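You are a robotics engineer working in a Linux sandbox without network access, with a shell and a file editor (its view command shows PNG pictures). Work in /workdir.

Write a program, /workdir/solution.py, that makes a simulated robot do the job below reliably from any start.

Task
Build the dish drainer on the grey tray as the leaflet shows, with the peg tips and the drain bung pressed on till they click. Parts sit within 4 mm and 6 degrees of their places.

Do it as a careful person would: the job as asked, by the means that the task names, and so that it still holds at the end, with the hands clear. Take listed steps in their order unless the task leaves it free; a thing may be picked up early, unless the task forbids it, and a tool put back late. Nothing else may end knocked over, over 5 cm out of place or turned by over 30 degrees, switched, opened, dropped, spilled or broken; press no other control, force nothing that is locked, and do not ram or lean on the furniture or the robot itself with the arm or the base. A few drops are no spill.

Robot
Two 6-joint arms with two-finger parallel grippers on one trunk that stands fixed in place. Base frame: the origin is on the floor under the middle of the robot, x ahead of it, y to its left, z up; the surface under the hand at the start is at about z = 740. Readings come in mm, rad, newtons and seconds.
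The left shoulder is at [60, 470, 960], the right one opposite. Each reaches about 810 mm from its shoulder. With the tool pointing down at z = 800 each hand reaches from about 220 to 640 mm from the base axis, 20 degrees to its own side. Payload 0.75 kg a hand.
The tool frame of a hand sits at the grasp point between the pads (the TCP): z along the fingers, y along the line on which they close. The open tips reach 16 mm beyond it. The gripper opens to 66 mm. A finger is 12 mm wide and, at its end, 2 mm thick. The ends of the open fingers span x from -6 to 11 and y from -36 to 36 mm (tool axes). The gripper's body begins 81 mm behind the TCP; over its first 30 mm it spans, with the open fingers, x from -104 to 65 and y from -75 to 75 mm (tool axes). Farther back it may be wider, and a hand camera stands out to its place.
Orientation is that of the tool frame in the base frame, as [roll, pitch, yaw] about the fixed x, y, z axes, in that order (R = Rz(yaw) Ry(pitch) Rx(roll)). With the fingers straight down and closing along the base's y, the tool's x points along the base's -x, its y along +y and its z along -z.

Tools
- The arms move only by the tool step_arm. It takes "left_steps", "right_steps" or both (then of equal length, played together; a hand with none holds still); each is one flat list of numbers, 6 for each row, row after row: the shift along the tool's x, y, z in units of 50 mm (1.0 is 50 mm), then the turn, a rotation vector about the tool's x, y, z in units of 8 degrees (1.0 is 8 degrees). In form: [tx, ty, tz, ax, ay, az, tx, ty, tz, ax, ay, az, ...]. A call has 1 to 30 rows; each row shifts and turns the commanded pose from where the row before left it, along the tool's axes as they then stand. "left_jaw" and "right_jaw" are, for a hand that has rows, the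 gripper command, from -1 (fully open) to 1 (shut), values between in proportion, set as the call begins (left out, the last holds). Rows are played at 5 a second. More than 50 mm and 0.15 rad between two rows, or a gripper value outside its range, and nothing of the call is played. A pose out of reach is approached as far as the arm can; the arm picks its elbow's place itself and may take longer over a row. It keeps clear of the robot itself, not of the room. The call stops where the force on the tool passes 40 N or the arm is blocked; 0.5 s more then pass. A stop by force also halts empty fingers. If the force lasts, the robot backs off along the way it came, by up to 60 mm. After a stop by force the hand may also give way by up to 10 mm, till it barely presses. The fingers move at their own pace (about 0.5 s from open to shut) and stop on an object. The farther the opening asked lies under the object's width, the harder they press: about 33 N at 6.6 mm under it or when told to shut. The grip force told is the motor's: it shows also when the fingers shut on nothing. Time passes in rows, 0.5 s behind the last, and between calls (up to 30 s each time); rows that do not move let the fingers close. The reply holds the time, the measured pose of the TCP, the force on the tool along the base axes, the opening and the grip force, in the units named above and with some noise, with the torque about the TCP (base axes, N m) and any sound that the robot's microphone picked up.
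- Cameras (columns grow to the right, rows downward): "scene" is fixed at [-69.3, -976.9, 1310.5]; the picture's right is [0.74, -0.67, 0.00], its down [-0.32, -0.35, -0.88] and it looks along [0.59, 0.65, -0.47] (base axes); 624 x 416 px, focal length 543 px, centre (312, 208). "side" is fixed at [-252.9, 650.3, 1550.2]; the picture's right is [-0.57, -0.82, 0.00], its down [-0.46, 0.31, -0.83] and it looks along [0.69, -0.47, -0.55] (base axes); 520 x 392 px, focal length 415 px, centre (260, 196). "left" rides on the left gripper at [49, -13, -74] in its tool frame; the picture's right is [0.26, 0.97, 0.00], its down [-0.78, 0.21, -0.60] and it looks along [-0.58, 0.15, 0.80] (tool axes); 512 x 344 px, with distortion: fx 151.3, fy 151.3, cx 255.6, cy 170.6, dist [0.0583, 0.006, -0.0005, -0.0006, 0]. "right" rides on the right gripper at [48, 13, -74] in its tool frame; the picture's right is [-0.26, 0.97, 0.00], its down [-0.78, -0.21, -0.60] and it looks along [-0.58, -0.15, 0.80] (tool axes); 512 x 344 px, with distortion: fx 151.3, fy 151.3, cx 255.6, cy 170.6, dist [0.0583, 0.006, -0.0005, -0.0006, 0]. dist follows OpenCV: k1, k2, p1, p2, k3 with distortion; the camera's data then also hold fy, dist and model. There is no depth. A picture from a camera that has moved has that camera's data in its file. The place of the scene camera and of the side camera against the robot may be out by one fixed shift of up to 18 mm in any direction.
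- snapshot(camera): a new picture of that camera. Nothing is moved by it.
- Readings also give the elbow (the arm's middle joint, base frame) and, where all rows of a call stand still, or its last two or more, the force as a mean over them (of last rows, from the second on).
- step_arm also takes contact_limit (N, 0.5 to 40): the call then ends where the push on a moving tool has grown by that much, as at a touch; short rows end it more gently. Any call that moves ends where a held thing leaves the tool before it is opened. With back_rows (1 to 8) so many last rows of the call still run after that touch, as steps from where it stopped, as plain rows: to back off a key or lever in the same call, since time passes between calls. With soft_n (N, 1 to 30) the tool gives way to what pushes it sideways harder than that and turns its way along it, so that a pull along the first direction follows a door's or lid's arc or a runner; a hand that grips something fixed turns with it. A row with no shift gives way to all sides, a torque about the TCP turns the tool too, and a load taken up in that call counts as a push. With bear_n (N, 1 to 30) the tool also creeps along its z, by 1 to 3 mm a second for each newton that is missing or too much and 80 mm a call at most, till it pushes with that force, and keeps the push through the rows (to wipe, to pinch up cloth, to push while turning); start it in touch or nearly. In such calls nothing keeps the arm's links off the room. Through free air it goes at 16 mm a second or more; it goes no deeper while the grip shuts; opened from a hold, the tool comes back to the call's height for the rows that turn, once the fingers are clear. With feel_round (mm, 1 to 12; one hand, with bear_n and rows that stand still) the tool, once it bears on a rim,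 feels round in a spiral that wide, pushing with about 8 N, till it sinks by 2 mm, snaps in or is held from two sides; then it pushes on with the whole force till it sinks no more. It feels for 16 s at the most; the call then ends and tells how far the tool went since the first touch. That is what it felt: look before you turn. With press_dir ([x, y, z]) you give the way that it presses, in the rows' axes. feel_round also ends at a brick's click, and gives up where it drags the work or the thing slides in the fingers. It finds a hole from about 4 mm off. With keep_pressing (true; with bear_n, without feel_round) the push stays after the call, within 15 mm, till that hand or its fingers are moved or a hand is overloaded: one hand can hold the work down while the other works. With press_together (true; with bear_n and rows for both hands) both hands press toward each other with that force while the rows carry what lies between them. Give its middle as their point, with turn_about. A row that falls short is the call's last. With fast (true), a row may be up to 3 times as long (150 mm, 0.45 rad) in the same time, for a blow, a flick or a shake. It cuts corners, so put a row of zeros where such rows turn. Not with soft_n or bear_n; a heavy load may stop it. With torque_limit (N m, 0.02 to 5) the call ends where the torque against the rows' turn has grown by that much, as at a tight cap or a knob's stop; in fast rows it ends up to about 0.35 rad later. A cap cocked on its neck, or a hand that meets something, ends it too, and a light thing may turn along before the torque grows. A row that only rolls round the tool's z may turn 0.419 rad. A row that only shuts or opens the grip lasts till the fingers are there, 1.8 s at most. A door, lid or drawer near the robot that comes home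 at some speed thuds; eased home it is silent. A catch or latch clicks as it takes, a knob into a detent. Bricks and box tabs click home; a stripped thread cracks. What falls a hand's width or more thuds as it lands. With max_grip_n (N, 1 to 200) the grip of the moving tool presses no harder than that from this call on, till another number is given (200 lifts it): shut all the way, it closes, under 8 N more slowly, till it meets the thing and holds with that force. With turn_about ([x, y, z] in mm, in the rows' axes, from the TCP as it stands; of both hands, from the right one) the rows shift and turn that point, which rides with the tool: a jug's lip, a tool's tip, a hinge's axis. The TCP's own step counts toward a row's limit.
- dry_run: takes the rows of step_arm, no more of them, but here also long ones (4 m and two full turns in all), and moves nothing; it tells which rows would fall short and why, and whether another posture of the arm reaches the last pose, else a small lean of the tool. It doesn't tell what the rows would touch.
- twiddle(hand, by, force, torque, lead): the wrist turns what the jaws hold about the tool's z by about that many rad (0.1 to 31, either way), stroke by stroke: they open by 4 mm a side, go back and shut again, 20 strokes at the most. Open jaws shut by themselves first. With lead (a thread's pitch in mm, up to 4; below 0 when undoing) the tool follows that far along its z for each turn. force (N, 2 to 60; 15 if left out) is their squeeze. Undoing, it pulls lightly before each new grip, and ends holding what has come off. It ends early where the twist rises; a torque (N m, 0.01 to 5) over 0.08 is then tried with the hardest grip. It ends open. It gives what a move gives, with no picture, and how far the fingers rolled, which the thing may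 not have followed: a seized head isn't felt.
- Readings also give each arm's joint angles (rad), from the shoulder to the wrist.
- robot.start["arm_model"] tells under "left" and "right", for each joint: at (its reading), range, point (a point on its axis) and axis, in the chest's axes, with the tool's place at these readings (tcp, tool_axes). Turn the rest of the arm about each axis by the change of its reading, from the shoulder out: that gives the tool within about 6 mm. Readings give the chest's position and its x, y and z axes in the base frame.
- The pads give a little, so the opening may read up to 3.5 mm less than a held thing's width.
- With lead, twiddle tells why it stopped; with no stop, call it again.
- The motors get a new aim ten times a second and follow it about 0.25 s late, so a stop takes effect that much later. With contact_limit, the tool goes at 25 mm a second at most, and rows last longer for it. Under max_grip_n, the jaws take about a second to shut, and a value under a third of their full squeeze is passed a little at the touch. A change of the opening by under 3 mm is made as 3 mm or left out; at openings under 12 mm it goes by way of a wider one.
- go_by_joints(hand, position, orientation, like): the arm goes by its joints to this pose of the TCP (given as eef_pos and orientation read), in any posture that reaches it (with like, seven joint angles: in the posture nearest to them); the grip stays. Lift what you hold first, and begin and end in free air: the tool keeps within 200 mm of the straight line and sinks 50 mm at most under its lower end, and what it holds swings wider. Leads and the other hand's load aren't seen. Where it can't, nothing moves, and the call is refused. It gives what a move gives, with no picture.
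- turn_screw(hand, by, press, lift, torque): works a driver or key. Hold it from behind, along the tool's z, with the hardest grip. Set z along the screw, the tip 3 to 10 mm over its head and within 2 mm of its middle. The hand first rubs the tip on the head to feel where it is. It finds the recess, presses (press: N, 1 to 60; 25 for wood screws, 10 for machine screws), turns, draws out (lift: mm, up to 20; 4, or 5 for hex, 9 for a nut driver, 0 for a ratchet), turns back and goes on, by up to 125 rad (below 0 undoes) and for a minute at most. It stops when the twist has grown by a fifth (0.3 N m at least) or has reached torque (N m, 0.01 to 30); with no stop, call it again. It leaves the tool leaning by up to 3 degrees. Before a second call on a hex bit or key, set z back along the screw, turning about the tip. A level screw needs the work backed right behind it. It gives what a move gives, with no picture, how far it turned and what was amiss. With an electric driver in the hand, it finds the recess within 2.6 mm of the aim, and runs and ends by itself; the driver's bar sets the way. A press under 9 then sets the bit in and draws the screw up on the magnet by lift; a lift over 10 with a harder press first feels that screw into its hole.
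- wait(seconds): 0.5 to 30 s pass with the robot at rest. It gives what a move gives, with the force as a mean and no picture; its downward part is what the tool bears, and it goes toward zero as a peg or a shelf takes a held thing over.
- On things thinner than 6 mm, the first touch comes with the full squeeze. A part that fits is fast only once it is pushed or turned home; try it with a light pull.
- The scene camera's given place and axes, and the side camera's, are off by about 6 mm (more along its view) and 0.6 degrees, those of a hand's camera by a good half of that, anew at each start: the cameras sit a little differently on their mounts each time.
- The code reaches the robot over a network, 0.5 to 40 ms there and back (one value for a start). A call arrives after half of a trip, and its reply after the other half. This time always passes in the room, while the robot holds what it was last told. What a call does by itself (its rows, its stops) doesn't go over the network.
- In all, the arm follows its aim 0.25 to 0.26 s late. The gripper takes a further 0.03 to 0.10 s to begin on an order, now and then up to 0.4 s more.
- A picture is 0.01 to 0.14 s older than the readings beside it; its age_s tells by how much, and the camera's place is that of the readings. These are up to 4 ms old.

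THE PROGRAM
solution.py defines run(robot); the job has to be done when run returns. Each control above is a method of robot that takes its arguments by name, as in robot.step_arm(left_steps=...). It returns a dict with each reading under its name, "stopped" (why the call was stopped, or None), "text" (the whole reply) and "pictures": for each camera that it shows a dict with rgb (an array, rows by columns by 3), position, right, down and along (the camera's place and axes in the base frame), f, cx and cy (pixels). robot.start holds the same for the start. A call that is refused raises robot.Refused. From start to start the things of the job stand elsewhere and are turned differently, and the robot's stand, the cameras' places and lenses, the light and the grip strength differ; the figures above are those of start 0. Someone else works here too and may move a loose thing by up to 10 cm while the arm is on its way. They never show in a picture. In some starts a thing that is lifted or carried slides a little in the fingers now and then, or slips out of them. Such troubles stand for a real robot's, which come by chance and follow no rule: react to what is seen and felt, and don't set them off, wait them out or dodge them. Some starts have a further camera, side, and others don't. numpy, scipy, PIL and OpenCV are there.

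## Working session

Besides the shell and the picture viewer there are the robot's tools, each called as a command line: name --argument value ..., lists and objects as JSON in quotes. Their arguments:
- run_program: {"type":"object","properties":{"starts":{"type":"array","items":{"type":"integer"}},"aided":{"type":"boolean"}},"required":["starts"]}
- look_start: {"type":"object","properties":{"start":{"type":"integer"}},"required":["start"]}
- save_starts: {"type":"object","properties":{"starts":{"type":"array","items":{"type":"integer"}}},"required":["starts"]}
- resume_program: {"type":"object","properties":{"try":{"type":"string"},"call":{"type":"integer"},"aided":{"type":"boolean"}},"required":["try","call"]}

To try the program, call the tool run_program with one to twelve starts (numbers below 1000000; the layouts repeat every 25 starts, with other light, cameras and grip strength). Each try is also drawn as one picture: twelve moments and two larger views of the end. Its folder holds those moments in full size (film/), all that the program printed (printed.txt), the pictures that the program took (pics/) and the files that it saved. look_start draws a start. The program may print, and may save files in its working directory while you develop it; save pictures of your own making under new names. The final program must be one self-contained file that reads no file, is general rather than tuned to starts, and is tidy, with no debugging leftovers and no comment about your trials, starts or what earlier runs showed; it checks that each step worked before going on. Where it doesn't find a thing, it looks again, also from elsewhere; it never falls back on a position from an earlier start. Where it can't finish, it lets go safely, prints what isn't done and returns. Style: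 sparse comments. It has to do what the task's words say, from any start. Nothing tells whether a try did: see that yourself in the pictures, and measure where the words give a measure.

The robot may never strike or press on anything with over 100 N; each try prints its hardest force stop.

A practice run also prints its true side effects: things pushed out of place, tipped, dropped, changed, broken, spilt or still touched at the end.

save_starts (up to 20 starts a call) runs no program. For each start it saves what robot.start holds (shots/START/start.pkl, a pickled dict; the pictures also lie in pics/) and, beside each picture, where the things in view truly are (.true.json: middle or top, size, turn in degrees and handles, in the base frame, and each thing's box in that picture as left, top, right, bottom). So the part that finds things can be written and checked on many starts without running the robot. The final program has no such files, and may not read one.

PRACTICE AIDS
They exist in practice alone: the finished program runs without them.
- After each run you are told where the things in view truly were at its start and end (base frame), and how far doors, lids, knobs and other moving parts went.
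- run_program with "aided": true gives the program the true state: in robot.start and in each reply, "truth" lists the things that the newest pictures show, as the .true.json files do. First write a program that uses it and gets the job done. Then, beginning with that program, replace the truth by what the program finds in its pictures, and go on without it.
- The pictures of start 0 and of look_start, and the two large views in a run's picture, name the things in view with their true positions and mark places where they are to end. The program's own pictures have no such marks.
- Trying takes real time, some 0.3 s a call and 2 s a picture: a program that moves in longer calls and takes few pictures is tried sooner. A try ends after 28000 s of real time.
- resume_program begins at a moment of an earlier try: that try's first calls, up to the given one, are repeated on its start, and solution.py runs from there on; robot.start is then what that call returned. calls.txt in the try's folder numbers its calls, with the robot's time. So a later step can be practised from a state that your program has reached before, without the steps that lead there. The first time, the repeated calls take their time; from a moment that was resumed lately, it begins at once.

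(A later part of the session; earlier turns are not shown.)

```bash
cd /workdir; cat dev/src/h_world.py dev/src/i_plan.py
```

```text
DOWN = pose(turn=EY * np.pi)
HOOP_SLOTS = [pose((0, y, 4)) for y in range(-85, 86, 34)]
PEG_SLOTS = [pose((-126, y, 4)) for y in (-65, 0, 65)]
LOOSE = {'cup': 1, 'strainer': 1, 'peg rail': 1, 'hoop rail': 2, 'tip': 3, 'bung': 1}
SEARCH_LOW, SEARCH_HIGH = np.array([-360, -860]), np.array([190, 230])


def hand_pose(place, yaw=0, lean=0, toward=0):
    """The tool pointing down, turned by yaw and then leaning its tip toward a bearing; in degrees."""
    axis = np.array([np.sin(toward * DEG), -np.cos(toward * DEG), 0])
    return pose(place, axis * lean * DEG) @ pose(turn=EZ * yaw * DEG) @ DOWN


def middle(thing):
    return carry(thing.T, thing.shape.middle)


def spine(kind):
    """Points well inside a thing."""
    return SHAPES[kind].middle + np.linspace(-70, 70, 5)[:, None] * EX * ('rail' in kind) + EZ * 43 * (kind == 'hoop')


def inside(T, points, low, high):
    """How far inside a rectangle of a level frame the points lie."""
    local = (points[..., :2] - T[:2, 3]) @ T[:2, :2]
    return np.minimum(local - low, high - local).min(-1)


class World(Chart):
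    """The map of the robot, the bench and the parts."""

    def __init__(self, robot):
        super().__init__()
        self.robot, self.arms, self.handled, self.clicks = robot, [], set(), 0
        self.left, self.right = self.arms = [Arm(self, hand) for hand in ('left', 'right')]
        self.mat = self.holder = self.tray = None

    def picture(self, camera):
        return self.robot.snapshot(camera=camera)['pictures'][camera]

    def call(self, tool, **arguments):
        reply = getattr(self.robot, tool)(**arguments)
        self.clicks += 'snap' in reply['text']
        for arm in self.arms:
            arm.read(reply)
        return reply

    def other(self, arm):
        return self.left if arm is self.right else self.right

    def parts(self, kind):
        return [thing for thing in self.things if thing.kind == kind]

    def family(self, things):
        """The things and all that rests on them."""
        carried = [t for t in self.things if t.parent in things and t not in things and not t.lost]
        return self.family(list(things) + carried) if carried else list(things)

    def known(self, without=()):
        """The loose things whose places are known."""
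        found = self.family([self.mat] + [arm.held for arm in self.arms if arm.held])
        return [t for t in found[1:] if t not in without]

    def on_mat(self, points):
        return inside(self.mat.T, points, (D.mat_x0, D.mat_y0), (D.mat_x1, D.mat_y1))

    def find_bench(self):
        picture = self.picture('scene')
        view = View(picture, SimpleNamespace(T=camera_pose(picture))).frozen()
        T = Mosaic([view], (100, -950), (850, 550), 5).seek('bench', *RESTS['bench'][0], MAT_Z, 1)[0][1]
        self.mat = Thing(self, 'mat', None, T, [15, 15, 1, 0.0005, 0.0005, 0.015])
        self.holder = Thing(self, 'holder', self.mat, pose(), [0.7, 0.7, 0.1, 0.0005, 0.0005, 0.003])
        for kind, slots in (('hoop', HOOP_SLOTS), ('peg', PEG_SLOTS)):
            for T in slots:
                Thing(self, kind, self.holder, T, [0.5, 0.5, 0.2, 0.01, 0.01, 0.005])

    def calibrate(self, arm, views, things):
        """Learns an arm's errors from pictures it has taken, and returns those that agree with the map, frozen."""
        now, agreed = arm.reading, []
        for view in views:
            arm.turn_to(view.reading)
            if self.register(view, things):
                agreed.append(view)
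        frozen = []
        for view in agreed:
            arm.turn_to(view.reading)
            self.fit(view, things, spreads=(1.5, 1, 1), keep=False)
            frozen.append(view.frozen(self.mat))
        arm.turn_to(now)
        return frozen

    def find_mount(self, arm, views):
        """Places the hand camera by the fingers, which stay sharp in the mean of its pictures."""
        view = copy.copy(views[0])
        view.rgb = sum(v.rgb / len(views) for v in views)
        return self.register(view, arm.fingers, good=1, least=0.55, tries=4)

    def best_views(self, thing, views, T, count):
        """The views that show most of a thing at that pose, and how much of it each would show."""
        shown = []
        for view in views:
            _, pixels, _, weight, _ = view.trace(thing.shape.marks[::2], inv(view.camera.T) @ T)
            shown.append(2 * weight[weight > 0] @ view.clear[tuple(pixels[weight > 0].astype(int).T[::-1])])
        return {views[i]: shown[i] for i in np.argsort(shown)[::-1][:count] if shown[i] > 4}

    def judge(self, thing, views, T, tilt=0, parent=None):
        """Fits a thing near a guessed pose, and tells how well it matches."""
        sigma = [2.5, 2.5, 0.3, 0.001, 0.001, 0.03] + np.array([7, 7, 22, 1, 1, 0.3]) * tilt
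        back = inv((parent or self.mat).T)
        thing.attach(parent or self.mat, back @ T, sigma, carry(back @ T, thing.shape.middle))
        results, views = [], self.best_views(thing, views, T, 4)
        for view in views:
            moved = self.search(view, [thing], 700) if tilt and not results else None
            self.fit(view, [thing], moved, (3, 2, 1.5, 1))
            results.append(copy.copy(thing))
        return quality(results) * min(sum(result.shown for result in results) / (0.5 * sum(views.values()) + 1e-6), 1)

    def guesses(self, kind, mosaic, others):
        """Poses in which the mosaic may show a thing of that kind, the likeliest first, with a doubt for each."""
        if kind not in mosaic.guesses:
            mosaic.guesses[kind] = [
                [(score, 0.08 * (number > 0) + 0.04 * (height > 0), self.top_outward(kind, T))
                 for score, T in mosaic.seek(kind, rest, span, self.mat.T[2, 3] + height, 10, allowed) if score > 0]
                for number, (rest, span) in enumerate(RESTS[kind]) for height, allowed in self.floors(kind, mosaic.grid)]
        ranked = []
        for peaks in mosaic.guesses[kind]:
            free = [peak for peak in peaks if others.distance(carry(peak[2], spine(kind))).min() > 2]
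            ranked += [(0.03 * rank + doubt * (1 + ('rail' in kind)) - score, doubt, T) for rank, (score, doubt, T) in enumerate(free)]
        return [entry[1:] for entry in sorted(ranked, key=lambda entry: entry[0])]

    def floors(self, kind, grid):
        """The heights at which things can lie, and where."""
        floors = [(0, self.on_mat(grid) > -15), (TABLE_Z - MAT_Z, (self.on_mat(grid) < 25) & (kind not in ('tray', 'holder')))]
        if kind in self.handled:
            on_tray = inside(self.tray.T, grid, (-160, -110), (160, 110)) > 0
            floors += [(5, on_tray), (22, inside(self.holder.T, grid, (D.ho_x0, -D.ho_y), (D.ho_x1, D.ho_y)) > 0), (27, on_tray)]
        return [(height, allowed) for height, allowed in floors if allowed.any()]

    def top_outward(self, kind, T):
        """A rail on its side is taken to have rolled off the mat."""
        flipped = 'rail' in kind and np.diff(self.on_mat(carry(T, np.outer([-20, 40], EZ))))[0] > 1
        return T @ spin(EX * np.pi, SHAPES[kind].middle) if flipped and T[2, 2] < 0.5 else T

    def postures(self, thing, views, T):
        """Out of all the ways a round thing can lean, the likeliest at the place of pose T, with a doubt for each."""
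        point, views = carry(T, thing.shape.middle), self.best_views(thing, views, T, 3)
        shifts = np.mgrid[-6:7, -6:7, :1].reshape(3, -1).T * (1.2 + thing.shape.size / 30)
        found = []
        for (height, _), (rest, doubt) in itertools.product(self.floors(thing.kind, point[None]), LEANS[thing.kind]) if views else ():
            T = pose((*point[:2], self.mat.T[2, 3] + height)) @ rest
            votes, shown = map(sum, zip(*(view.votes(thing.kind, T, shifts, 1.6) for view in views)))
            found.append((votes.max() / (shown + 3) - doubt / 2, doubt, pose(shifts[votes.argmax()]) @ T))
        chosen = []
        for _, doubt, T in sorted(found, key=lambda entry: -entry[0]):
            if len(chosen) < 7 and all(T[:3, 2] @ other[:3, 2] < 0.95 or norm(T[:3, 3] - other[:3, 3]) > 7 for _, other in chosen):
                chosen.append((doubt, T))
        return chosen

    def find(self, thing, mosaic, enough=0.8):
        """Seeks a lost thing in all the ways it can lie, and leaves it where it matches best; returns how well."""
        others, results = Solid(self.known(self.family([thing]))), []

        def weigh(doubt, T, tilt=0, parent=None):
            score = self.judge(thing, mosaic.views, T, tilt, parent) - doubt
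            free = parent or others.distance(carry(thing.T, spine(thing.kind))).min() > 0
            results.append((score * bool(free), thing.T, self.save()))

        def best():
            return max(results, key=lambda result: result[0])

        weigh(0, thing.T, 0.01, None if thing.parent is self.mat else thing.parent)
        for i, guess in enumerate(self.guesses(thing.kind, mosaic, others)[:10]):
            if i < 3 or best()[0] < 0.9:
                weigh(*guess)
        places = []
        for _, T, _ in sorted(results, key=lambda result: -result[0]) if thing.kind not in ('tray', 'holder') else ():
            if len(places) < 3 and all(norm(carry(T, thing.shape.middle) - carry(other, thing.shape.middle)) > 15 for other in places):
                places.append(T)
                if best()[0] < 0.95:
                    weigh(0.04 + 0.06 * (thing.kind not in ROUND) + 0.06 * (T[2, 2] < 0.8), T, 0.2)
        for T in places:
            for doubt, leaning in self.postures(thing, mosaic.views, T) if thing.kind in ROUND and best()[0] < enough else ():
                weigh(doubt, leaning, 0.08)
            enough = min(enough, 0.8)
        self.restore(best()[2])
        thing.loosen([1, 1, 0, 0, 0, 0.01])
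        return best()[0]
PLAY = 13.0
BACK = pose(-EZ * 45)
NEVER = 1e3
CRUISE_Z = 850


@functools.lru_cache(None)
def hand_solid(opening):
    return Solid(hand_parts(opening))


def blindness(kind, T, width):
    """The share of a held thing's foot that the hand camera cannot see."""
    marks, eye = SHAPES[kind].marks, np.array([48.0, 0, -74])
    foot = carry(inv(T), marks[marks[:, 2] < 12, :3])
    return np.mean(hidden(eye, foot, hand_parts(width, margin=2)[1:]) | ((foot - eye) @ (1, 0, -0.14) > 0))


def make_grips(kind, depth, spots, rolls, leans):
    """Ways to pinch a thing. A spot is a point, the axis round which the hand may roll, the width there and a cost."""
    grips, body = [], Solid([placed(kind, pose())])
    for (point, axis, width, cost), roll, lean in itertools.product(spots, rolls, leans):
        T = pose(point, np.multiply(axis, roll * DEG)) @ pose(turn=EY * lean * DEG) @ DOWN @ pose(-EZ * depth)
        opening = min(width + PLAY, OPEN)
        if min(body.gap(hand_solid(opening), T @ pose(-EZ * back)) for back in (0, 15)) > 1.5:
            slant = min(abs(lean), 180 - abs(lean))
            cost += (slant / 60) ** 2 + max(lean, 0) / 60 * (lean < 90) + (kind == 'hoop') * (roll / 35) ** 2
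            blind = 0 if 'rail' in kind else 8 * blindness(kind, T, width)
            grips.append(SimpleNamespace(T=T, width=width, opening=opening, cost=cost, depth=depth, blind=blind))
    return grips


def round_grips(kind, depth, *spots):
    return make_grips(kind, depth, [(EZ * z, EX, width, cost) for z, width, cost in spots], [0], range(-165, 181, 15))


def rail_grips(kind, width, height):
    return [grip for depth, cost in ((9, 0), (13, 1)) for grip in make_grips(
        kind, depth, [((x, 0, height / 2), EX, width, cost + (x / 45) ** 2) for x in (0, -30, 30, -60, 60)],
        (0, 90, 180, 270), range(-45, 46, 15))]


HOOP_SPOTS = [((0, 0, 88), EX, 6, 0)] + [spot for side in (1, -1) for spot in (
    ((18 * side, 0, 88), EX, 6, 0.3), ((41.2 * side, 0, 81.2), unit(EX - EZ * side), 6, 1.0), ((48 * side, 0, 52), EZ, 6, 1.5))]
GRIPS = {'hoop rail': rail_grips('hoop rail', 22, 22), 'peg rail': rail_grips('peg rail', 26, 24),
         'hoop': make_grips('hoop', 7, HOOP_SPOTS, (0, -20, 20, -40, 40, -60, 60), range(-75, 76, 15))
         + make_grips('hoop', 14.8, HOOP_SPOTS, (-90, 90), range(-45, 46, 15)),
         'peg': round_grips('peg', 9, (102, 12, 0.8), (72, 12, 0.4), (44, 12, 0)) + round_grips('peg', 12, (85, 12, 3), (50, 12, 3)),
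         'tip': round_grips('tip', 11, (8, 20, 0), (11, 20, 0.6)), 'bung': round_grips('bung', 11.5, (17.5, 12, 0), (7, 24, 3)),
         'cup': round_grips('cup', 8, (56, 56, 0), (40, 56, 0.3)), 'strainer': round_grips('strainer', 11, (84, 16, 0))}
TURNS = {kind: pose(turn=EZ * np.linspace(0, FULL, 2 if kind in ('hoop', 'hoop rail', 'peg rail') else 24, endpoint=False)[:, None])
         for kind in GRIPS}
MEETINGS = pose(np.array(list(itertools.product((340, 420), (-50, 0, 50), (950, 1010))))[np.arange(900) % 12],
                Rotation.random(900, random_state=1).as_rotvec())
MAT_SPOTS = np.array([(x, y, 0.0) for x in range(-215, 40, 35) for y in range(-700, 100, 35)])
HOLDER_SPOTS = np.array([(-87, y, 22.0) for y in (-70, 0, 70)])
STOPS = {kind: [(ways[0][0], yaw) for yaw in ((0, np.pi / 2) if 'rail' in kind else (0,))]
         + [(ways[-1][0], yaw) for yaw in ((-np.pi / 2, np.pi / 2) if kind in ('tip', 'bung') else ())] for kind, ways in RESTS.items()}


def strain(arm, tools):
    """How awkward tool poses are for an arm; NEVER if it cannot take them."""
    links = arm.links
    q = links.solve(tools)
    reach = norm(tools[..., :3, 3] - tools[..., :3, 2] * links.palm - links.shoulder)
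    spare = np.minimum(q - np.maximum(links.low, [-9, -9, -9, -1.9, 0.2, -9]), np.minimum(links.high, [9, 9, 2.7, 1.9, 9, 9]) - q).min(-1)
    cost = (np.maximum(reach - 520, 0) / 60) ** 2 + (np.maximum(0.5 - spare, 0) / 0.35) ** 2 + 0.1 * q[..., 3] ** 2 + 0.04 * q[..., 5] ** 2
    return np.where((reach < 592) & (spare > 0.1), cost, NEVER)


def loaded(arm, opening):
    return Solid(hand_parts(opening) + ([placed(arm.held.kind, arm.held.local)] if arm.held else []))


def present_grip(arm):
    return SimpleNamespace(**{**vars(arm.grip), 'T': inv(arm.held.local)})


def crowding(gap):
    return NEVER if gap < 1.2 else max(5 - gap, 0) ** 2 / 20


def raised(T, height):
    return pose(EZ * height) @ T


class Planner(World):
    """Finds grips, hand-overs and routes that keep clear of everything."""
    whim = 0  # chance share in the costs, so that a failed plan is not made again

    def scene(self, arm=None, without=()):
        """All that the arm could touch; with no arm, all but the hands and their loads."""
        loads = [a.held for a in self.arms if arm in (a, None)]
        things = [t for t in self.things if t.margin < 0 and t not in loads and t not in without and not t.lost]
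        hands = [part for other in self.arms if arm not in (other, None) for part in other.parts()]
        return Solid(things + hands + [placed('room', self.mat.T), placed('stand', pose())])

    def offers(self, arm, thing, T, rise, grips=None):
        """For each grip on the thing at pose T: what it costs the arm, and the tool's best pose."""
        grips, scene = grips or GRIPS[thing.kind], self.scene(without=[thing])
        tools = T @ TURNS[thing.kind] @ np.array([grip.T for grip in grips])[:, None]
        awkward = np.max([strain(arm, t) for t in (tools, tools @ BACK, raised(tools, rise))], 0) + NEVER * (tools[..., 2, 2] > -0.2)
        costs, best = np.full(len(grips), NEVER), tools[:, 0].copy()
        for i, grip in enumerate(grips):
            for j in np.argsort(awkward[i]):
                tool, cost = tools[i, j], awkward[i, j]
                if cost >= costs[i]:
                    break
                for way in (tool, tool @ pose(-EZ * 20), raised(tool, 20), tool @ BACK):
                    if cost < costs[i]:
                        cost += crowding(scene.gap(hand_solid(grip.opening), way))
                if cost < costs[i]:
                    costs[i], best[i] = cost, tool
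        return costs + [grip.cost for grip in grips] + self.whim * self.random.random(len(grips)), best

    def passes(self, kind, giver, holds, giving, taking):
        """Yields hand-overs, cheapest pairs of grips first: cost, the giver's grip's number, and how the thing is passed."""
        grips, turns, scene = GRIPS[kind], TURNS[kind][::1 + (len(TURNS[kind]) > 2)], self.scene()
        taker = self.other(giver)
        mine, theirs = np.argsort(giving)[:min((giving < NEVER).sum(), 60)], np.argsort(taking)[:min((taking < NEVER).sum(), 60)]
        if not len(mine) or not len(theirs):
            return
        between = inv(np.array([holds[i].T for i in mine]))[:, None, None] @ turns @ np.array([grips[k].T for k in theirs])[:, None]
        costs = giving[mine, None, None] + taking[theirs, None] + 2 * np.maximum(between[..., 2, 2] + 0.3, 0) ** 2
        costs += NEVER * (between[..., 2, 2] > 0.5)
        for flat in np.argsort(costs, axis=None)[:min((costs < NEVER).sum(), 1500)]:
            at = np.unravel_index(flat, costs.shape)
            i, k = mine[at[0]], theirs[at[1]]
            gap = hand_solid(holds[i].opening).gap(hand_solid(grips[k].opening), between[at])
            if gap < 3:
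                continue
            first = MEETINGS @ pose(-between[at][:3, 3] / 2)
            second = first @ between[at]
            awkward = sum(np.maximum(strain(arm, t), strain(arm, t @ BACK)) for arm, t in ((giver, first), (taker, second)))
            awkward += 0.5 * (1 - (first @ inv(holds[i].T))[:, 2, 2])
            for j in np.argsort(awkward)[:min((awkward < NEVER).sum(), 4)]:
                load = Solid(hand_parts(OPEN) + [placed(kind, inv(holds[i].T))])
                if min(scene.gap(load, first[j]), scene.gap(hand_solid(OPEN), second[j])) > 25:
                    passing = SimpleNamespace(taker=taker, grip=grips[k], giving=first[j], taking=second[j])
                    yield costs[at] + awkward[j] + max(14 - gap, 0) ** 2 / 60, i, passing
                    break

    def setting(self, arm, thing, goal, rise, grips=None):
        """As offers, for a goal at which the thing's foot has to be seen."""
        costs, tools = self.offers(arm, thing, goal, rise, grips)
        return costs + [grip.blind for grip in grips or GRIPS[thing.kind]], tools

    def plan(self, thing, goal, rise):
        """The cheapest way to get the thing to the goal: who takes it how, and a first hand-over or stop if needed."""
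        setting = {arm: self.setting(arm, thing, goal, rise)[0] for arm in self.arms}
        holder = next((arm for arm in self.arms if arm.held is thing), None)
        starts = [SimpleNamespace(arm=holder, grips=[present_grip(holder)], costs=np.zeros(1), tools=[holder.T])] if holder else [
            SimpleNamespace(arm=arm, grips=GRIPS[thing.kind], costs=costs, tools=tools)
            for arm in self.arms for costs, tools in [self.offers(arm, thing, thing.T, 30)] if costs.min() < NEVER]
        best = SimpleNamespace(cost=NEVER)
        for enough, ways in ((0, self.straight), (5, self.passed), (9, self.relayed), (20, self.passed_twice)):
            for start in starts if best.cost > enough else ():
                for cost, i, more in ways(thing, start, goal, rise, setting):
                    if cost < best.cost:
                        best = SimpleNamespace(cost=cost, arm=start.arm, grip=start.grips[i], tool=start.tools[i], **more)
        return best if best.cost < NEVER else None

    def straight(self, thing, start, goal, rise, setting):
        onward = self.setting(start.arm, thing, goal, rise, start.grips)[0] if start.arm.held else setting[start.arm]
        yield (start.costs + onward).min(), np.argmin(start.costs + onward), {}

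    def passed(self, thing, start, goal, rise, setting):
        other = self.other(start.arm)
        if thing.kind not in ('tip', 'bung'):
            for cost, i, passing in itertools.islice(self.passes(thing.kind, start.arm, start.grips, start.costs, setting[other]), 20):
                yield cost + 3, i, dict(passing=passing)

    def passed_twice(self, thing, start, goal, rise, setting):
        own = np.array([grip.cost for grip in GRIPS[thing.kind]])
        if thing.kind not in ('tip', 'bung'):
            for cost, i, passing in itertools.islice(self.passes(thing.kind, start.arm, start.grips, start.costs, own), 12):
                for back in itertools.islice(self.passes(thing.kind, passing.taker, [passing.grip], np.zeros(1), setting[start.arm]), 1):
                    yield cost + back[0] + 6, i, dict(passing=passing)

    def spots(self, thing):
        """Places on the mat and on the packing block, and the room that the thing would have round it at each."""
        low, high = carry(self.mat.T, MAT_SPOTS), carry(self.holder.T, HOLDER_SPOTS)
        room = np.r_[Solid(self.known([thing])).distance(low + EZ * 3), Solid(self.known([thing, self.holder])).distance(high + EZ * 3)]
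        return np.vstack([low, high]), room - norm(np.ptp(thing.shape.probes[:, :2], axis=0)) / 2

    def relayed(self, thing, start, goal, rise, setting):
        """Ways that lay the thing down at a free spot, from where either arm goes on."""
        spots, room = self.spots(thing)
        for taker in self.arms if thing.kind not in ('hoop', 'peg') else ():
            far = np.max([norm(spots - arm.links.shoulder) for arm in (start.arm, taker)], 0).clip(480) - room.clip(0, 60)
            for j in np.argsort(np.where(room > 25, far, np.inf))[:3] if setting[taker].min() < NEVER else ():
                bearing = np.arctan2(*(spots[j] - taker.links.shoulder)[1::-1])
                for T in [pose(spots[j], EZ * (bearing + yaw)) @ rest for rest, yaw in STOPS[thing.kind]]:
                    onward = (self.offers(taker, thing, T, 30)[0] + setting[taker]).min()
                    costs = start.costs + self.offers(start.arm, thing, T, 30, start.grips)[0]
                    yield costs.min() + onward + 4, np.argmin(costs), dict(stop=T)

    def route(self, arm, goal, opening, care):
        """Joint angles that lead the hand and its load to the goal's, clear of the scene, or None."""
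        body, scene, links = loaded(arm, opening), self.scene(arm), arm.links
        ends = links.tool(np.array([arm.q, goal]))
        room = [min(scene.gap(body, T), 25) for T in ends]

        def lowest(tools):
            return (carry(tools, body.probes[:, :3])[..., 2] - body.probes[:, 3]).min(-1)

        def clear(path):
            tools = links.tool(np.array(path))
            away = norm(tools[:, :3, 3] - ends[:, None, :3, 3])
            aside = norm(tools[:, :2, 3] - ends[:, None, :2, 3])
            high = lowest(tools) > np.minimum((lowest(ends)[:, None] + 0.7 * care * aside - 25).min(0), CRUISE_Z)
            needed = np.minimum((np.array(room)[:, None] + 0.2 * care * (away - 25).clip(0) - 3).min(0), 6 + 16 * care)
            return high.all() and all(scene.gap(body, T) > least for T, least in zip(tools, needed))

        def stops(T, q):
            found = [(0, q)]
            for up, back in ((50, 0), (40, 50), (100, 0), (90, 70), (160, 30), (140, 120), (230, 100)):
                via = arm.nearest(raised(T, up) @ pose(-EZ * back))
                if strain(arm, links.tool(via)) < NEVER and clear(arm.swing(q, via, 15)):
                    found.append((up + back, via))
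            return found

        if clear(arm.swing(arm.q, goal, 15)):
            return arm.swing(arm.q, goal)
        pairs = itertools.product(stops(ends[0], arm.q), stops(ends[1], goal))
        for (_, a), (_, b) in sorted(pairs, key=lambda pair: pair[0][0] + pair[1][0])[1:]:
            if clear(arm.swing(a, b, 15)):
                return [q for start, end in ((arm.q, a), (a, b), (b, goal)) if start is not end for q in arm.swing(start, end)]
```

```bash
cd /workdir; cat dev/src/j_moves.py
```

```text
SWEEPS = {'right': [((-176, -280, 240), 0, 0, 0), ((-86, -250, 210), 15, 15, 0), ((-86, -110, 230), 70, 25, 60),
                    ((-245, -200, 190), 30, 0, 0), ((-255, -400, 190), 0, 0, 0), ((-136, -380, 160), -80, 10, -60),
                    ((-250, -600, 190), -20, 0, 0), ((-46, -560, 190), 20, 15, 0), ((20, -700, 190), 0, 20, -10),
                    ((-190, -680, 160), 0, 15, -90)],
          'left': [((-176, 80, 250), 0, 0, 0), ((-96, 80, 230), -30, 25, -30), ((-226, 0, 210), -70, 10, -70),
                   ((-255, -60, 200), -10, 0, 0), ((-156, 170, 210), 50, 20, -20), ((-250, 130, 180), 0, 0, 0)]}
SLIDE = [3, 0.3, 3, 0.02, 0.12, 0.02]
CREEP = [0.1, 0.05, 0.1, 0.003, 0.015, 0.003]
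NUDGE = [3, 3, 0.3, 0.002, 0.002, 0.025]


class Setback(Exception):
    """A step did not work and is to be tried afresh."""


class Mover(Planner):
    """Single moves, looks and searches."""

    def checked(self, arm, reply):
        """Notices a lost load and a stopped move."""
        thing = arm.held
        if thing and arm.width < 0.4 * arm.grip.width:
            self.let_go(arm)
            thing.lost = True
            raise Setback(f'the {thing.kind} slipped out')
        if reply['stopped']:
            raise Setback('a move was stopped')

    def travel(self, arm, T, opening=None):
        for care in (1, 0.4, 0.1):
            path = self.route(arm, arm.links.solve(T), max(arm.width, opening or 0), care)
            if path:
                return self.checked(arm, arm.follow(path, opening))
        raise Setback('no clear way')

    def glide(self, arm, T, step=12):
        self.checked(arm, arm.follow(arm.line(arm.T, T, step)))

    def jaws(self, arm, opening, force=200):
        return arm.play(arm.aim[None], opening, max_grip_n=force)

    def park(self, arm):
        home = hand_pose((300, arm.links.shoulder[1], 1060))
        if norm(arm.T[:3, 3] - home[:3, 3]) > 60:
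            self.travel(arm, home, None if arm.held else OPEN)

    def make_room(self, arm, point):
        """Parks the other arm if it is near the point."""
        other = self.other(arm)
        if np.sign(other.links.shoulder[1]) * (other.T[1, 3] - point[1]) < 330:
            self.park(other)

    def take_up(self, arm, thing, grip):
        """Enters in the map that the shut fingers hold the thing."""
        local = inv(arm.T) @ thing.T
        turns = inv(TURNS[thing.kind] @ grip.T)
        ideal = turns[np.argmin(norm(rotvec(local @ inv(turns))))]
        pinch = EZ * grip.depth
        slide = pinch - carry(ideal @ inv(local), pinch)
        thing.attach(arm, pose(slide * [1, 0, 1]) @ ideal, [1.5, 0.8, 1.5, 0.03, 0.04, 0.03], pinch)
        arm.held, arm.grip = thing, grip
        self.handled.add(thing.kind)

    def let_go(self, arm):
        """Enters in the map that the held thing is loose again."""
        thing, arm.held = arm.held, None
        local = inv(self.mat.T) @ thing.T
        thing.attach(self.mat, local, [1.5, 1.5, 1.5, 0.02, 0.02, 0.02], local[:3, 3])

    def refit(self, view, thing, sigma):
        """Fits a thing that may have shifted, with all on it: where it was, or farther off if that matches clearly better."""
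        things, before = self.family([thing]), self.save()
        self.fit(view, things)
        plain, fitted, results = quality(things), self.save(), [(t.match, t.shown) for t in things]
        self.restore(before)
        thing.loosen(sigma)
        if not self.register(view, things, 1.15, max(plain + 0.05, 0.66), 1 + (plain < 0.8)):
            self.restore(fitted if plain > 0.55 else before)
            for t, result in zip(things, results):
                t.match, t.shown = result

    def amiss(self, thing, least, showing=0):
        """If enough of a thing and all on it should have shown in the last picture, and did not match."""
        things = self.family([thing])
        return sum(t.shown for t in things) >= showing and quality(things) < least

    def look(self, arm, *unsure):
        """Corrects the map by a new picture. Loose things that no longer match are sought nearby, or else noted as lost."""
        view = arm.snapshot()
        self.tray.loosen([0.15, 0.15, 0, 0, 0, 0.0007])
        for thing in self.things:
            thing.match = thing.shown = 0
        known = [self.mat] + self.known(self.family(unsure))
        before = self.save()
        self.fit(view, known)
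        odd = [t for t in known if t.parent is self.mat and self.amiss(t, 0.58, 14 + t.shape.size / 8)
               and norm(middle(t) - view.camera.T[:3, 3]) < 250 + t.shape.size / 2]
        if odd:
            self.restore(before)
            self.fit(view, [t for t in known if t not in self.family(odd)])
        for thing in odd + list(unsure):
            self.refit(view, thing, SLIDE if thing.parent in self.arms else NUDGE)
        for thing in odd:
            thing.lost = self.amiss(thing, 0.5)
        return view

    def tour(self, arm, poses, look):
        """Goes to those poses that it can, and returns what look gives at each."""
        views = []
        for T in poses:
            T = arm.links.tool(arm.nearest(T))
            try:
                self.make_room(arm, T[:3, 3])
                if strain(arm, T) < NEVER and self.scene(arm).gap(loaded(arm, OPEN), T) > 15:
                    self.travel(arm, T, None if arm.held else OPEN)
                    views.append(look())
            except Setback:
                self.back_off(arm)
        return views

    def sweep(self, arm, scatter, look):
        """Pictures of the arm's side of the mat."""
        jitter = scatter * self.random.normal(size=(len(SWEEPS[arm.hand]), 3))
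        return self.tour(arm, [hand_pose(carry(self.mat.T, np.add(place, (20 * x, 40 * y, 0))), yaw + 40 * turn, lean, toward)
                               for (place, yaw, lean, toward), (x, y, turn) in zip(SWEEPS[arm.hand], jitter)], look)

    def views_of(self, point, distance, count, *unsure):
        """Frozen views of a point from different sides, taken by the arm that is best placed."""
        arm = min(self.arms, key=lambda arm: norm(point - arm.links.shoulder) + 120 * bool(arm.held))
        bearing = np.arctan2(*(point - arm.links.shoulder)[1::-1]) / DEG
        poses, scene, body = [], self.scene(), loaded(arm, OPEN)
        for turn in self.random.uniform(-15, 15) + np.array([0, -55, 55, -25, 25, -90, 90]):
            for lean, far in itertools.product((8, 25, 42), (0, 50, 100)):
                T = hand_pose(point, bearing + turn, lean, bearing + turn / 2) @ pose((-28, 0, -distance - far))
                if len(poses) < count and strain(arm, T) < 8 and scene.gap(body, T) > 20 and T[2, 3] > 800:
                    poses.append(T)
                    break
        return self.tour(arm, poses, lambda: self.look(arm, *unsure).frozen(self.mat))

    def confirm(self, thing, views):
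        """Takes close pictures of where a lost thing seems to be, and tells if it is there."""
        point, thing.lost = middle(thing), True
        close = self.views_of(point, 45 + 0.45 * thing.shape.size, 2)
        views += close
        reach = 25 + 0.7 * thing.shape.size
        mosaic = Mosaic(close, point - reach, point + reach, cell_for(thing))
        thing.lost = not close or self.find(thing, mosaic, 1.05 if thing.kind in SNAPPING else 0.85) < 0.66
        return not thing.lost

    def search_in(self, thing, views, low, high, mosaic=None):
        """Seeks a lost thing in the views; what is small or not plain is checked from close by."""
        for _ in range(3):
            fitness = self.find(thing, mosaic or Mosaic(views, low, high, cell_for(thing)))
            thing.lost, mosaic = fitness < 0.85 or thing.kind in SNAPPING, None
            if not thing.lost or fitness < 0.3 or self.confirm(thing, views):
                break
        return not thing.lost

    def locate(self, thing):
        """Finds a lost thing: near where it was, or else anywhere."""
        point, reach = np.r_[middle(thing)[:2], MAT_Z], 130 + 0.6 * thing.shape.size
        views = self.views_of(point, 130 + 0.2 * thing.shape.size, 3)
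        if views and self.search_in(thing, views, point - reach, point + reach):
            return True
        for arm in self.arms:
            views += self.sweep(arm, 1, lambda: self.look(arm).frozen(self.mat))
        return self.search_in(thing, views, self.mat.T[:2, 3] + SEARCH_LOW, self.mat.T[:2, 3] + SEARCH_HIGH)

    def back_off(self, arm):
        """Gets a hand out of touch after a mishap."""
        arm.anchor()
        if self.scene(arm).gap(loaded(arm, arm.width), arm.T) < 12:
            goal = raised(arm.T, 35) if arm.held else arm.T @ BACK
            arm.follow(arm.line(arm.T, arm.links.tool(arm.nearest(goal)), 10))
            arm.anchor()

    def survey(self):
        """Learns the errors of both arms and finds all parts."""
        self.find_bench()
        pictures = {}
        for arm in self.arms:
            arm.anchor()
        for arm in self.arms:
            pictures[arm] = self.sweep(arm, 0, arm.snapshot)
            self.find_mount(arm, pictures[arm])
            self.calibrate(arm, pictures[arm], [self.mat, self.holder])

        def views(things):
            return [view for arm in self.arms for view in self.calibrate(arm, pictures[arm], things)]

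        low, high = self.mat.T[:2, 3] + SEARCH_LOW, self.mat.T[:2, 3] + SEARCH_HIGH
        frozen = views([self.mat, self.holder])
        self.tray = self.unseen('tray')
        if self.search_in(self.tray, frozen, low, high) or self.locate(self.tray):
            self.tray.loosen([2, 2, 0, 0, 0, 0.01])
            frozen = views(self.family([self.mat]))
        mosaic = Mosaic(list(frozen), low, high)
        for kind, count in LOOSE.items():
            for _ in range(count):
                self.search_in(self.unseen(kind), frozen, low, high, mosaic)

    def unseen(self, kind):
        thing = Thing(self, kind, self.mat, pose((-120, -350, 0)), np.ones(6))
        thing.lost = True
        return thing


def cell_for(thing):
    return 4 if thing.kind in ('tray', 'holder') else 2.5
```

```bash
cd /workdir; cat dev/src/k_job.py
```

```text
FLOOR = 5.0
SQUEEZE = {'tip': 6, 'bung': 7, 'cup': 9}
FEELERS = np.array([(0, 0), (0, 0)] + [(radius * np.cos(angle), radius * np.sin(angle)) for radius, count in ((1, 4), (1.9, 6))
                                       for angle in np.arange(count) * FULL / count + radius])
DEPTHS = np.array([2.5, 5.5, 9, 14, 20, 28, 38, 48, 58])
TRIES = 10


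def nearest_turn(thing, T):
    """The turn about its own axis that leaves a thing as it is and brings pose T nearest to its pose."""
    yaw = np.arctan2(*(inv(T) @ thing.T)[1::-1, 0])
    return pose(turn=EZ * (yaw if len(TURNS[thing.kind]) > 2 else np.pi * np.round(yaw / np.pi)))


class Fitting:
    """Lowers what an arm holds into a seat, which it enters by the given travel."""

    def __init__(self, world, arm, seat, travel):
        self.world, self.arm, self.thing, self.seat, self.travel, self.clicks = world, arm, arm.held, seat, travel, world.clicks
        self.turn = inv(seat()) @ world.offers(arm, self.thing, seat(), travel + 12, [present_grip(arm)])[1][0] @ self.thing.local

    def tool(self, height, aside=(0, 0), lean=(0, 0, 0)):
        """The tool's pose that has the thing's foot so far over its seat."""
        T = pose((*aside, height)) @ self.seat() @ self.turn
        T = spin(lean, T[:3, 3]) @ T @ inv(self.thing.local)
        if strain(self.arm, T) >= NEVER and self.miss()[2] > self.travel:
            raise Setback(f'the {self.thing.kind} is held badly')
        return T

    def miss(self):
        return self.thing.T[:3, 3] - self.seat()[:3, 3]

    def watch(self):
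        self.thing.loosen(CREEP)
        self.world.watch(self.arm, *[self.world.tray] * (self.travel > 0), self.thing)

    def hover(self, aside, lean=(0, 0, 0)):
        """Comes to rest just over the seat's mouth."""
        self.arm.settle(self.tool(self.travel + 5, aside, lean), EZ * 6)
        self.watch()
        for _ in range(4):
            self.arm.settle(self.tool(self.travel + 2.5 + 6 * norm(lean), aside, lean), EZ * 6)
            if norm(self.miss()[:2] - aside) < (0.45 if self.travel else 3):
                break
        self.world.trace('near', aside, self.miss(), quality([self.thing]))

    def sink(self, depths, aside, lean=(0, 0, 0), slack=2.2):
        """Goes down by steps till the thing stays behind."""
        for height in self.travel - depths:
            if height < self.miss()[2] - 0.5:
                self.world.checked(self.arm, self.arm.advance(self.tool(height, aside, lean)))
                self.world.trace('down', height, self.miss(), self.arm.force, self.arm.width)
                if self.miss()[2] > height + slack:
                    break

    def hook(self, number):
        """Dips the edge of a leaning foot into the hole, draws it against the hole's wall and rights it there."""
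        arm, travel, scene, hand = self.arm, self.travel, self.world.scene(self.arm), hand_solid(self.arm.grip.opening)
        ways = about(2, np.arange(8) * FULL / 8)[:, :3, 0]
        tools = [spin(np.cross(EZ, way) * 10 * DEG, self.seat()[:3, 3] + EZ * travel) @ self.tool(travel) for way in ways]
        costs = np.array([strain(arm, T) + crowding(scene.gap(hand, T) - 4) for T in tools])
        way = ways[np.argmin(costs + min(number, 2) * self.world.random.random(8))]
        lean, short = np.cross(EZ, way) * 10 * DEG, -2.3 * way[:2]
        self.world.glide(arm, self.tool(travel + 11, short, lean))
        self.hover(short, lean)
        self.sink(np.array([0.5, 2, 3.5]), short, lean, 1.2)
        touch, mouth, shares = self.miss()[2], self.thing.T[:3, 3], np.r_[np.linspace(0, 1, 8), 1]
        for poses, drags in (([self.tool(touch - 1.5 * s, short * (1 - s), lean) for s in shares], shares),
                             ([self.tool(touch - 1.5 - 4 * s, (0, 0), lean * (1 - s)) for s in shares], 1 - shares ** 2)):
            self.world.checked(arm, arm.bear_along(poses, 1.5 * (np.outer(drags[1:], way) - EZ), mouth))
        arm.turning = np.sign(arm.links.solve(self.tool(travel - 8)) - arm.links.solve(self.tool(travel - 4)))

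    def lower(self):
        """Tries gently, and a little aside each time, till the thing is in."""
        world, travel = self.world, self.travel
        world.come_over(self.arm, self.tool(travel + 12))
        world.travel(self.arm, self.tool(travel + 12))
        self.watch()
        for number, aside in enumerate(FEELERS[:12 if travel else 2]):
            if self.thing.kind == 'peg':
                self.hook(number)
                aside = (0, 0)
            else:
                self.hover(aside)
            self.sink(np.r_[DEPTHS[DEPTHS < travel - 2], travel + 0.5], aside)
            if self.miss()[2] < max(2.5, travel - 2.5 if self.thing.kind in SNAPPING else min(6, 0.3 * travel)):
                return
            if self.miss()[2] < travel - 4:
                world.glide(self.arm, self.tool(travel + 6), 5)
            world.tray.loosen([0.5, 0.5, 0, 0, 0, 0.003])
        raise Setback(f'the {self.thing.kind} did not go in')

    def press(self):
        """Presses straight down, harder and harder, with a new grip if need be; tells if the thing clicked."""
        world, arm = self.world, self.arm
        for most in (22, 26, 34):
            world.jaws(arm, 0)
            T, point = self.tool(0), self.thing.T[:3, 3]
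            for force in range(6, most + 1, 4):
                if world.clicks == self.clicks and arm.T[2, 3] > T[2, 3] - 5:
                    reply = arm.advance(raised(T, arm.T[2, 3] - T[2, 3] - 1), arm.push_for(-EZ * force, point))
                    world.trace('push', force, arm.T[:3, 3] - T[:3, 3], arm.force, arm.width, reply['text'])
            arm.anchor()
            if world.clicks > self.clicks:
                return True
            world.jaws(arm, arm.grip.opening)
            arm.settle(raised(T, 1.5), EZ * 4)
        return False


class Builder(Mover):
    """The steps of the leaflet."""

    def trace(self, *words):
        pass

    def list_steps(self):
        """Each step has a kind of part, its seat on the tray, how far it goes in, and the steps that it rests on."""
        def steps(kind, seats, travel, on=()):
            seats = sorted(seats, key=lambda T: -norm(carry(self.tray.T, T[:3, 3]) - self.right.links.shoulder))
            return [SimpleNamespace(kind=kind, seat=T, travel=travel, on=list(on), part=None, tries=0) for T in seats]

        rails = steps('hoop rail', [pose((D.hx, y, FLOOR)) for y in (D.hy0, D.hy1)], 17)
        peg_rail = steps('peg rail', [pose((0, D.py, FLOOR))], 17)
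        hoops = steps('hoop', [pose((D.hx + x, -28, FLOOR), EZ * np.pi / 2) for x in range(-85, 86, 34)], 22, rails)
        pegs = steps('peg', [pose((x, D.py, FLOOR)) for x in (-85, 0, 85)], 24, peg_rail)
        tips = [steps('tip', [raised(peg.seat, 106.5)], 11.5, [peg])[0] for peg in pegs]
        bung = steps('bung', [pose((D.boss_x, D.boss_y, FLOOR))], 8.3)
        cup = steps('cup', [pose((D.ring_x, D.ring_y, FLOOR))], 13)
        return rails + peg_rail + hoops + pegs + tips + bung + cup + steps('strainer', [raised(cup[0].seat, 4)], 68, cup)

    def seat(self, step):
        """Where a step's part has to go, by where the parts under it really sit."""
        T = self.tray.T @ step.seat
        moves = [under.part.T @ inv(self.tray.T @ under.seat @ nearest_turn(under.part, self.tray.T @ under.seat)) for under in step.on]
        if step.kind == 'hoop':
            feet = [carry(move, carry(self.tray.T, np.array([step.seat[0, 3], under.seat[1, 3], 25])))
                    for move, under in zip(moves, step.on)]
            across = unit((feet[0] - feet[1]) * [1, 1, 0])
            return from_axes(np.r_[np.mean(feet, 0)[:2], T[2, 3]], across * np.sign(across @ T[:3, 0]),
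                             np.cross(EZ, across) * np.sign(across @ T[:3, 0]), EZ)
        mouth = T[:3, 3] + EZ * step.travel
        return pose(carry(moves[0], mouth) - mouth) @ T if moves else T

    def sits(self, step, part):
        """If the part is in its place."""
        T = self.tray.T @ step.seat
        T = T @ nearest_turn(part, T)
        shift = middle(part) - carry(T, part.shape.middle)
        axes = [2] if len(TURNS[part.kind]) > 2 else [0, 2]
        return not part.lost and norm(shift) < 4 and all(part.T[:3, i] @ T[:3, i] > np.cos(6 * DEG) for i in axes)

    def pin(self, step, part):
        """Enters in the map that the part is in the step's seat, with the play that it has there."""
        T, parent = self.seat(step), step.on[0].part if len(step.on) == 1 else self.tray
        local = inv(parent.T) @ T @ nearest_turn(part, T)
        tilt = 0.002 if 'rail' in part.kind else 0.012
        part.attach(parent, local, [0.3, 0.3, 0.8 if part.kind in SNAPPING else 0.2, tilt, tilt, 0.003], local[:3, 3])

    def watch(self, arm, *unsure):
        """Looks, and gives up the attempt if something is not where the map has it."""
        self.look(arm, *unsure)
        for thing in unsure:
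            thing.lost = thing.parent not in self.arms and self.amiss(thing, 0.55)
        for thing in self.things:
            if thing.lost and thing not in self.missing:
                raise Setback(f'the {thing.kind} is not where it was')

    def come_over(self, arm, T, opening=None):
        """Stops well above a pose, to see that the way down is free."""
        self.make_room(arm, T[:3, 3])
        if norm(arm.T[:3, 3] - T[:3, 3]) > 70:
            above = arm.links.tool(arm.nearest(raised(T, 55)))
            if strain(arm, above) < NEVER and self.scene(arm).gap(loaded(arm, opening or arm.width), above) > 8:
                self.travel(arm, above, opening)
                self.watch(arm, *filter(None, [arm.held]))

    def close_on(self, arm, thing, grip, relative):
        """Brings the open hand from close by to its pose relative to the thing, and shuts it."""
        for _ in range(2):
            self.watch(arm, thing)
            shift, _ = offset(arm.T, thing.T @ relative @ BACK)
            if norm(shift) < 4:
                break
            self.glide(arm, thing.T @ relative @ BACK)
        self.glide(arm, thing.T @ relative @ pose(-EZ * 12))
        self.look(arm, thing)
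        arm.settle(thing.T @ relative, -arm.T[:3, 2] * 10)
        if norm(offset(arm.T, thing.T @ relative)[0]) > 1.5:
            arm.settle(thing.T @ relative, -arm.T[:3, 2] * 6)
        self.jaws(arm, 0, SQUEEZE.get(thing.kind, 200))
        if not 0.4 * grip.width < arm.width < grip.width + 4:
            self.jaws(arm, grip.opening)
            thing.lost = thing.parent not in self.arms
            raise Setback(f'the grip missed the {thing.kind}')

    def fetch(self, thing, plan):
        arm, relative = plan.arm, inv(thing.T) @ plan.tool
        self.come_over(arm, thing.T @ relative @ BACK, plan.grip.opening)
        self.travel(arm, thing.T @ relative @ BACK, plan.grip.opening)
        thing.loosen([1, 1, 0.5, 0.005, 0.005, 0.01])
        self.close_on(arm, thing, plan.grip, relative)
        self.take_up(arm, thing, plan.grip)
        self.glide(arm, raised(arm.T, 32), 8)
        self.look(arm, thing)

    def hand_over(self, thing, plan):
        giver, taker, passing = plan.arm, plan.passing.taker, plan.passing
        relative = nearest_turn(thing, giver.T @ inv(plan.grip.T)).T @ plan.grip.T @ inv(passing.giving) @ passing.taking
        self.make_room(giver, passing.giving[:3, 3])
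        self.travel(giver, passing.giving)
        thing.loosen(CREEP)
        self.look(giver, thing)
        self.travel(taker, thing.T @ relative @ BACK, passing.grip.opening)
        giver.anchor()
        self.close_on(taker, thing, passing.grip, relative)
        self.jaws(giver, plan.grip.opening)
        giver.held = None
        self.take_up(taker, thing, passing.grip)
        self.glide(giver, giver.T @ BACK)
        self.look(taker, thing)
        self.park(giver)

    def release(self, arm):
        self.jaws(arm, arm.grip.opening)
        self.let_go(arm)

    def lay_down(self, arm, T):
        thing = arm.held
        Fitting(self, arm, lambda: T, 0).lower()
        self.release(arm)
        self.glide(arm, arm.T @ BACK)
        self.watch(arm, thing)

    def unload(self, arm):
        """Lays what the hand holds on a free spot of the mat, turned as it is."""
        thing, body = arm.held, loaded(arm, arm.grip.opening)
        spots, room = self.spots(thing)
        self.back_off(arm)
        for spot in spots[np.argsort(norm(spots - middle(thing)) - 10 * room.clip(max=30))[:40]]:
            T = pose(spot - middle(thing)) @ arm.T
            T = raised(T, spot[2] + 3 - (carry(T, body.probes[:, :3])[:, 2] - body.probes[:, 3]).min())
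            if max(strain(arm, T), strain(arm, raised(T, 40))) < NEVER and self.scene(arm).gap(body, T) > 2:
                self.make_room(arm, spot)
                self.travel(arm, raised(T, 40))
                self.glide(arm, T, 6)
                self.release(arm)
                thing.lost = True
                return self.glide(arm, raised(arm.T, 40))
        raise Setback(f'no room to lay the {thing.kind} down')

    def fit_in(self, arm, thing, step):
        fitting = Fitting(self, arm, lambda: self.seat(step), step.travel)
        fitting.lower()
        if thing.kind in SNAPPING and fitting.press():
            self.clicked.add(thing)
        self.release(arm)
        self.pin(step, thing)
        self.tray.loosen([0.5, 0.5, 0, 0, 0, 0.003])
        self.glide(arm, arm.T @ BACK)
        self.look(arm, self.tray)
        self.trace('released', step.kind, thing.T[:3, 3] - self.seat(step)[:3, 3], quality([thing]), thing.shown, thing in self.clicked)
        if thing not in self.clicked and (self.amiss(thing, 0.55) or not self.sits(step, thing)):
            self.recheck(step, thing)

    def recheck(self, step, part):
        """Looks from two more sides if a part is in its seat; if not, it is lost."""
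        part.lost = True
        views = self.views_of(middle(part), 45 + 0.45 * part.shape.size, 2, self.tray)
        self.pin(step, part)
        results = []
        for view in views:
            self.fit(view, [part])
            results.append(copy.copy(part))
        part.lost = quality(results) < 0.5
        self.trace('rechecked', step.kind, part.T[:3, 3] - self.seat(step)[:3, 3], quality(results), len(views))

    def free(self, kind):
        return [t for t in self.parts(kind) if not t.lost and all(t is not step.part for step in self.steps)]

    def attempt(self, step):
        """Gets a part to the step's seat, by as many stages as it takes."""
        for arm in self.arms:
            if arm.held and arm.held.kind != step.kind:
                self.unload(arm)
        for _ in range(6):
            free = [arm.held for arm in self.arms if arm.held] or sorted(self.free(step.kind), key=lambda t: (
                not self.sits(step, t), t.parent is self.holder, self.failures.get(t, 0), t.T[1, 3]))
            thing, plan = next(((t, plan) for t in free for plan in [self.plan(t, self.seat(step), step.travel + 12)] if plan), (None, None))
            if plan is None:
                self.missing -= set(self.parts(step.kind))
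                for t in free:
                    if t.parent in self.arms:
                        self.unload(t.parent)
                    t.lost = True
                raise Setback(f'no {step.kind} can be brought there')
            self.failures[thing] = self.failures.get(thing, 0) + 1
            self.trace('plan', step.kind, plan)
            if plan.arm.held is not thing:
                self.fetch(thing, plan)
            if hasattr(plan, 'passing'):
                self.hand_over(thing, plan)
            elif hasattr(plan, 'stop'):
                self.lay_down(plan.arm, plan.stop)
            else:
                return self.fit_in(plan.arm, thing, step)

    def recover(self):
        """Finds what was lost, the biggest things first."""
        for thing in sorted((t for t in self.things if t.lost and t not in self.missing), key=lambda t: -t.shape.size):
            if not self.locate(thing):
                self.missing.add(thing)

    def review(self):
        """Notes which steps are done, and returns those that are not."""
        for step in self.steps:
            if step.part and (step.part.lost or step.part.parent in [self.mat, *self.arms]):
                step.part = None
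            for part in self.free(step.kind) if not step.part and all(under.part for under in step.on) else ():
                if part.parent not in self.arms and self.sits(step, part) and (part in self.clicked or step.kind not in SNAPPING):
                    step.part = part
                    if part.parent is self.mat:
                        self.pin(step, part)
        return [step for step in self.steps if not step.part]

    def inspect(self):
        """Looks the drainer over once more; a part that does not show in its place is sought."""
        results = {step.part: [] for step in self.steps}

        def look():
            self.look(self.right, self.tray)
            for part in results:
                results[part].append(copy.copy(part))

        point = middle(self.tray) + EZ * 60
        bearing = np.arctan2(*(point - self.right.links.shoulder)[1::-1]) / DEG
        self.tour(self.right, [hand_pose(point, bearing + turn, 22, bearing + turn) @ pose((-28, 0, -150)) for turn in (-40, 0, 40)], look)
        self.trace('inspected', [round(quality(shots), 2) for shots in results.values()])
        for step in self.steps:
            if quality(results[step.part]) < 0.45 and sum(shot.shown for shot in results[step.part]) > 25:
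                self.recheck(step, step.part)

    def build(self):
        """Does the steps in their order, each till it is done or has failed too often."""
        self.missing, self.clicked, self.failures, self.steps = set(), set(), {}, []
        self.survey()
        self.recover()
        self.steps, inspected, shaken = self.list_steps(), False, False
        self.trace('surveyed')
        for _ in range(TRIES * len(self.steps)):
            try:
                for arm in self.arms if shaken else ():
                    self.back_off(arm)
                shaken = False
                self.recover()
                pending = self.review()
                if pending and pending[0].tries < TRIES:
                    self.whim, inspected = min(pending[0].tries, 3), False
                    pending[0].tries += 1
                    if self.tray.lost:
                        self.missing.discard(self.tray)
                    else:
                        self.attempt(pending[0])
                elif pending or inspected:
                    break
                else:
                    self.inspect()
                    inspected = True
            except (Setback, self.robot.Refused) as setback:
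                self.trace('setback', str(setback))
                shaken = True

    def finish(self):
        """Frees the hands and takes them away."""
        for arm in self.arms:
            for action in (self.back_off, self.unload, self.unload, self.park, self.back_off, self.park):
                if arm.held or action != self.unload:
                    with contextlib.suppress(Setback, self.robot.Refused):
                        action(arm)


def run(robot):
    builder = Builder(robot)
    builder.build()
    builder.finish()
    pending = builder.review()
    print('Not done: ' + ', '.join(step.kind for step in pending) if pending else 'The drainer is built.')
```

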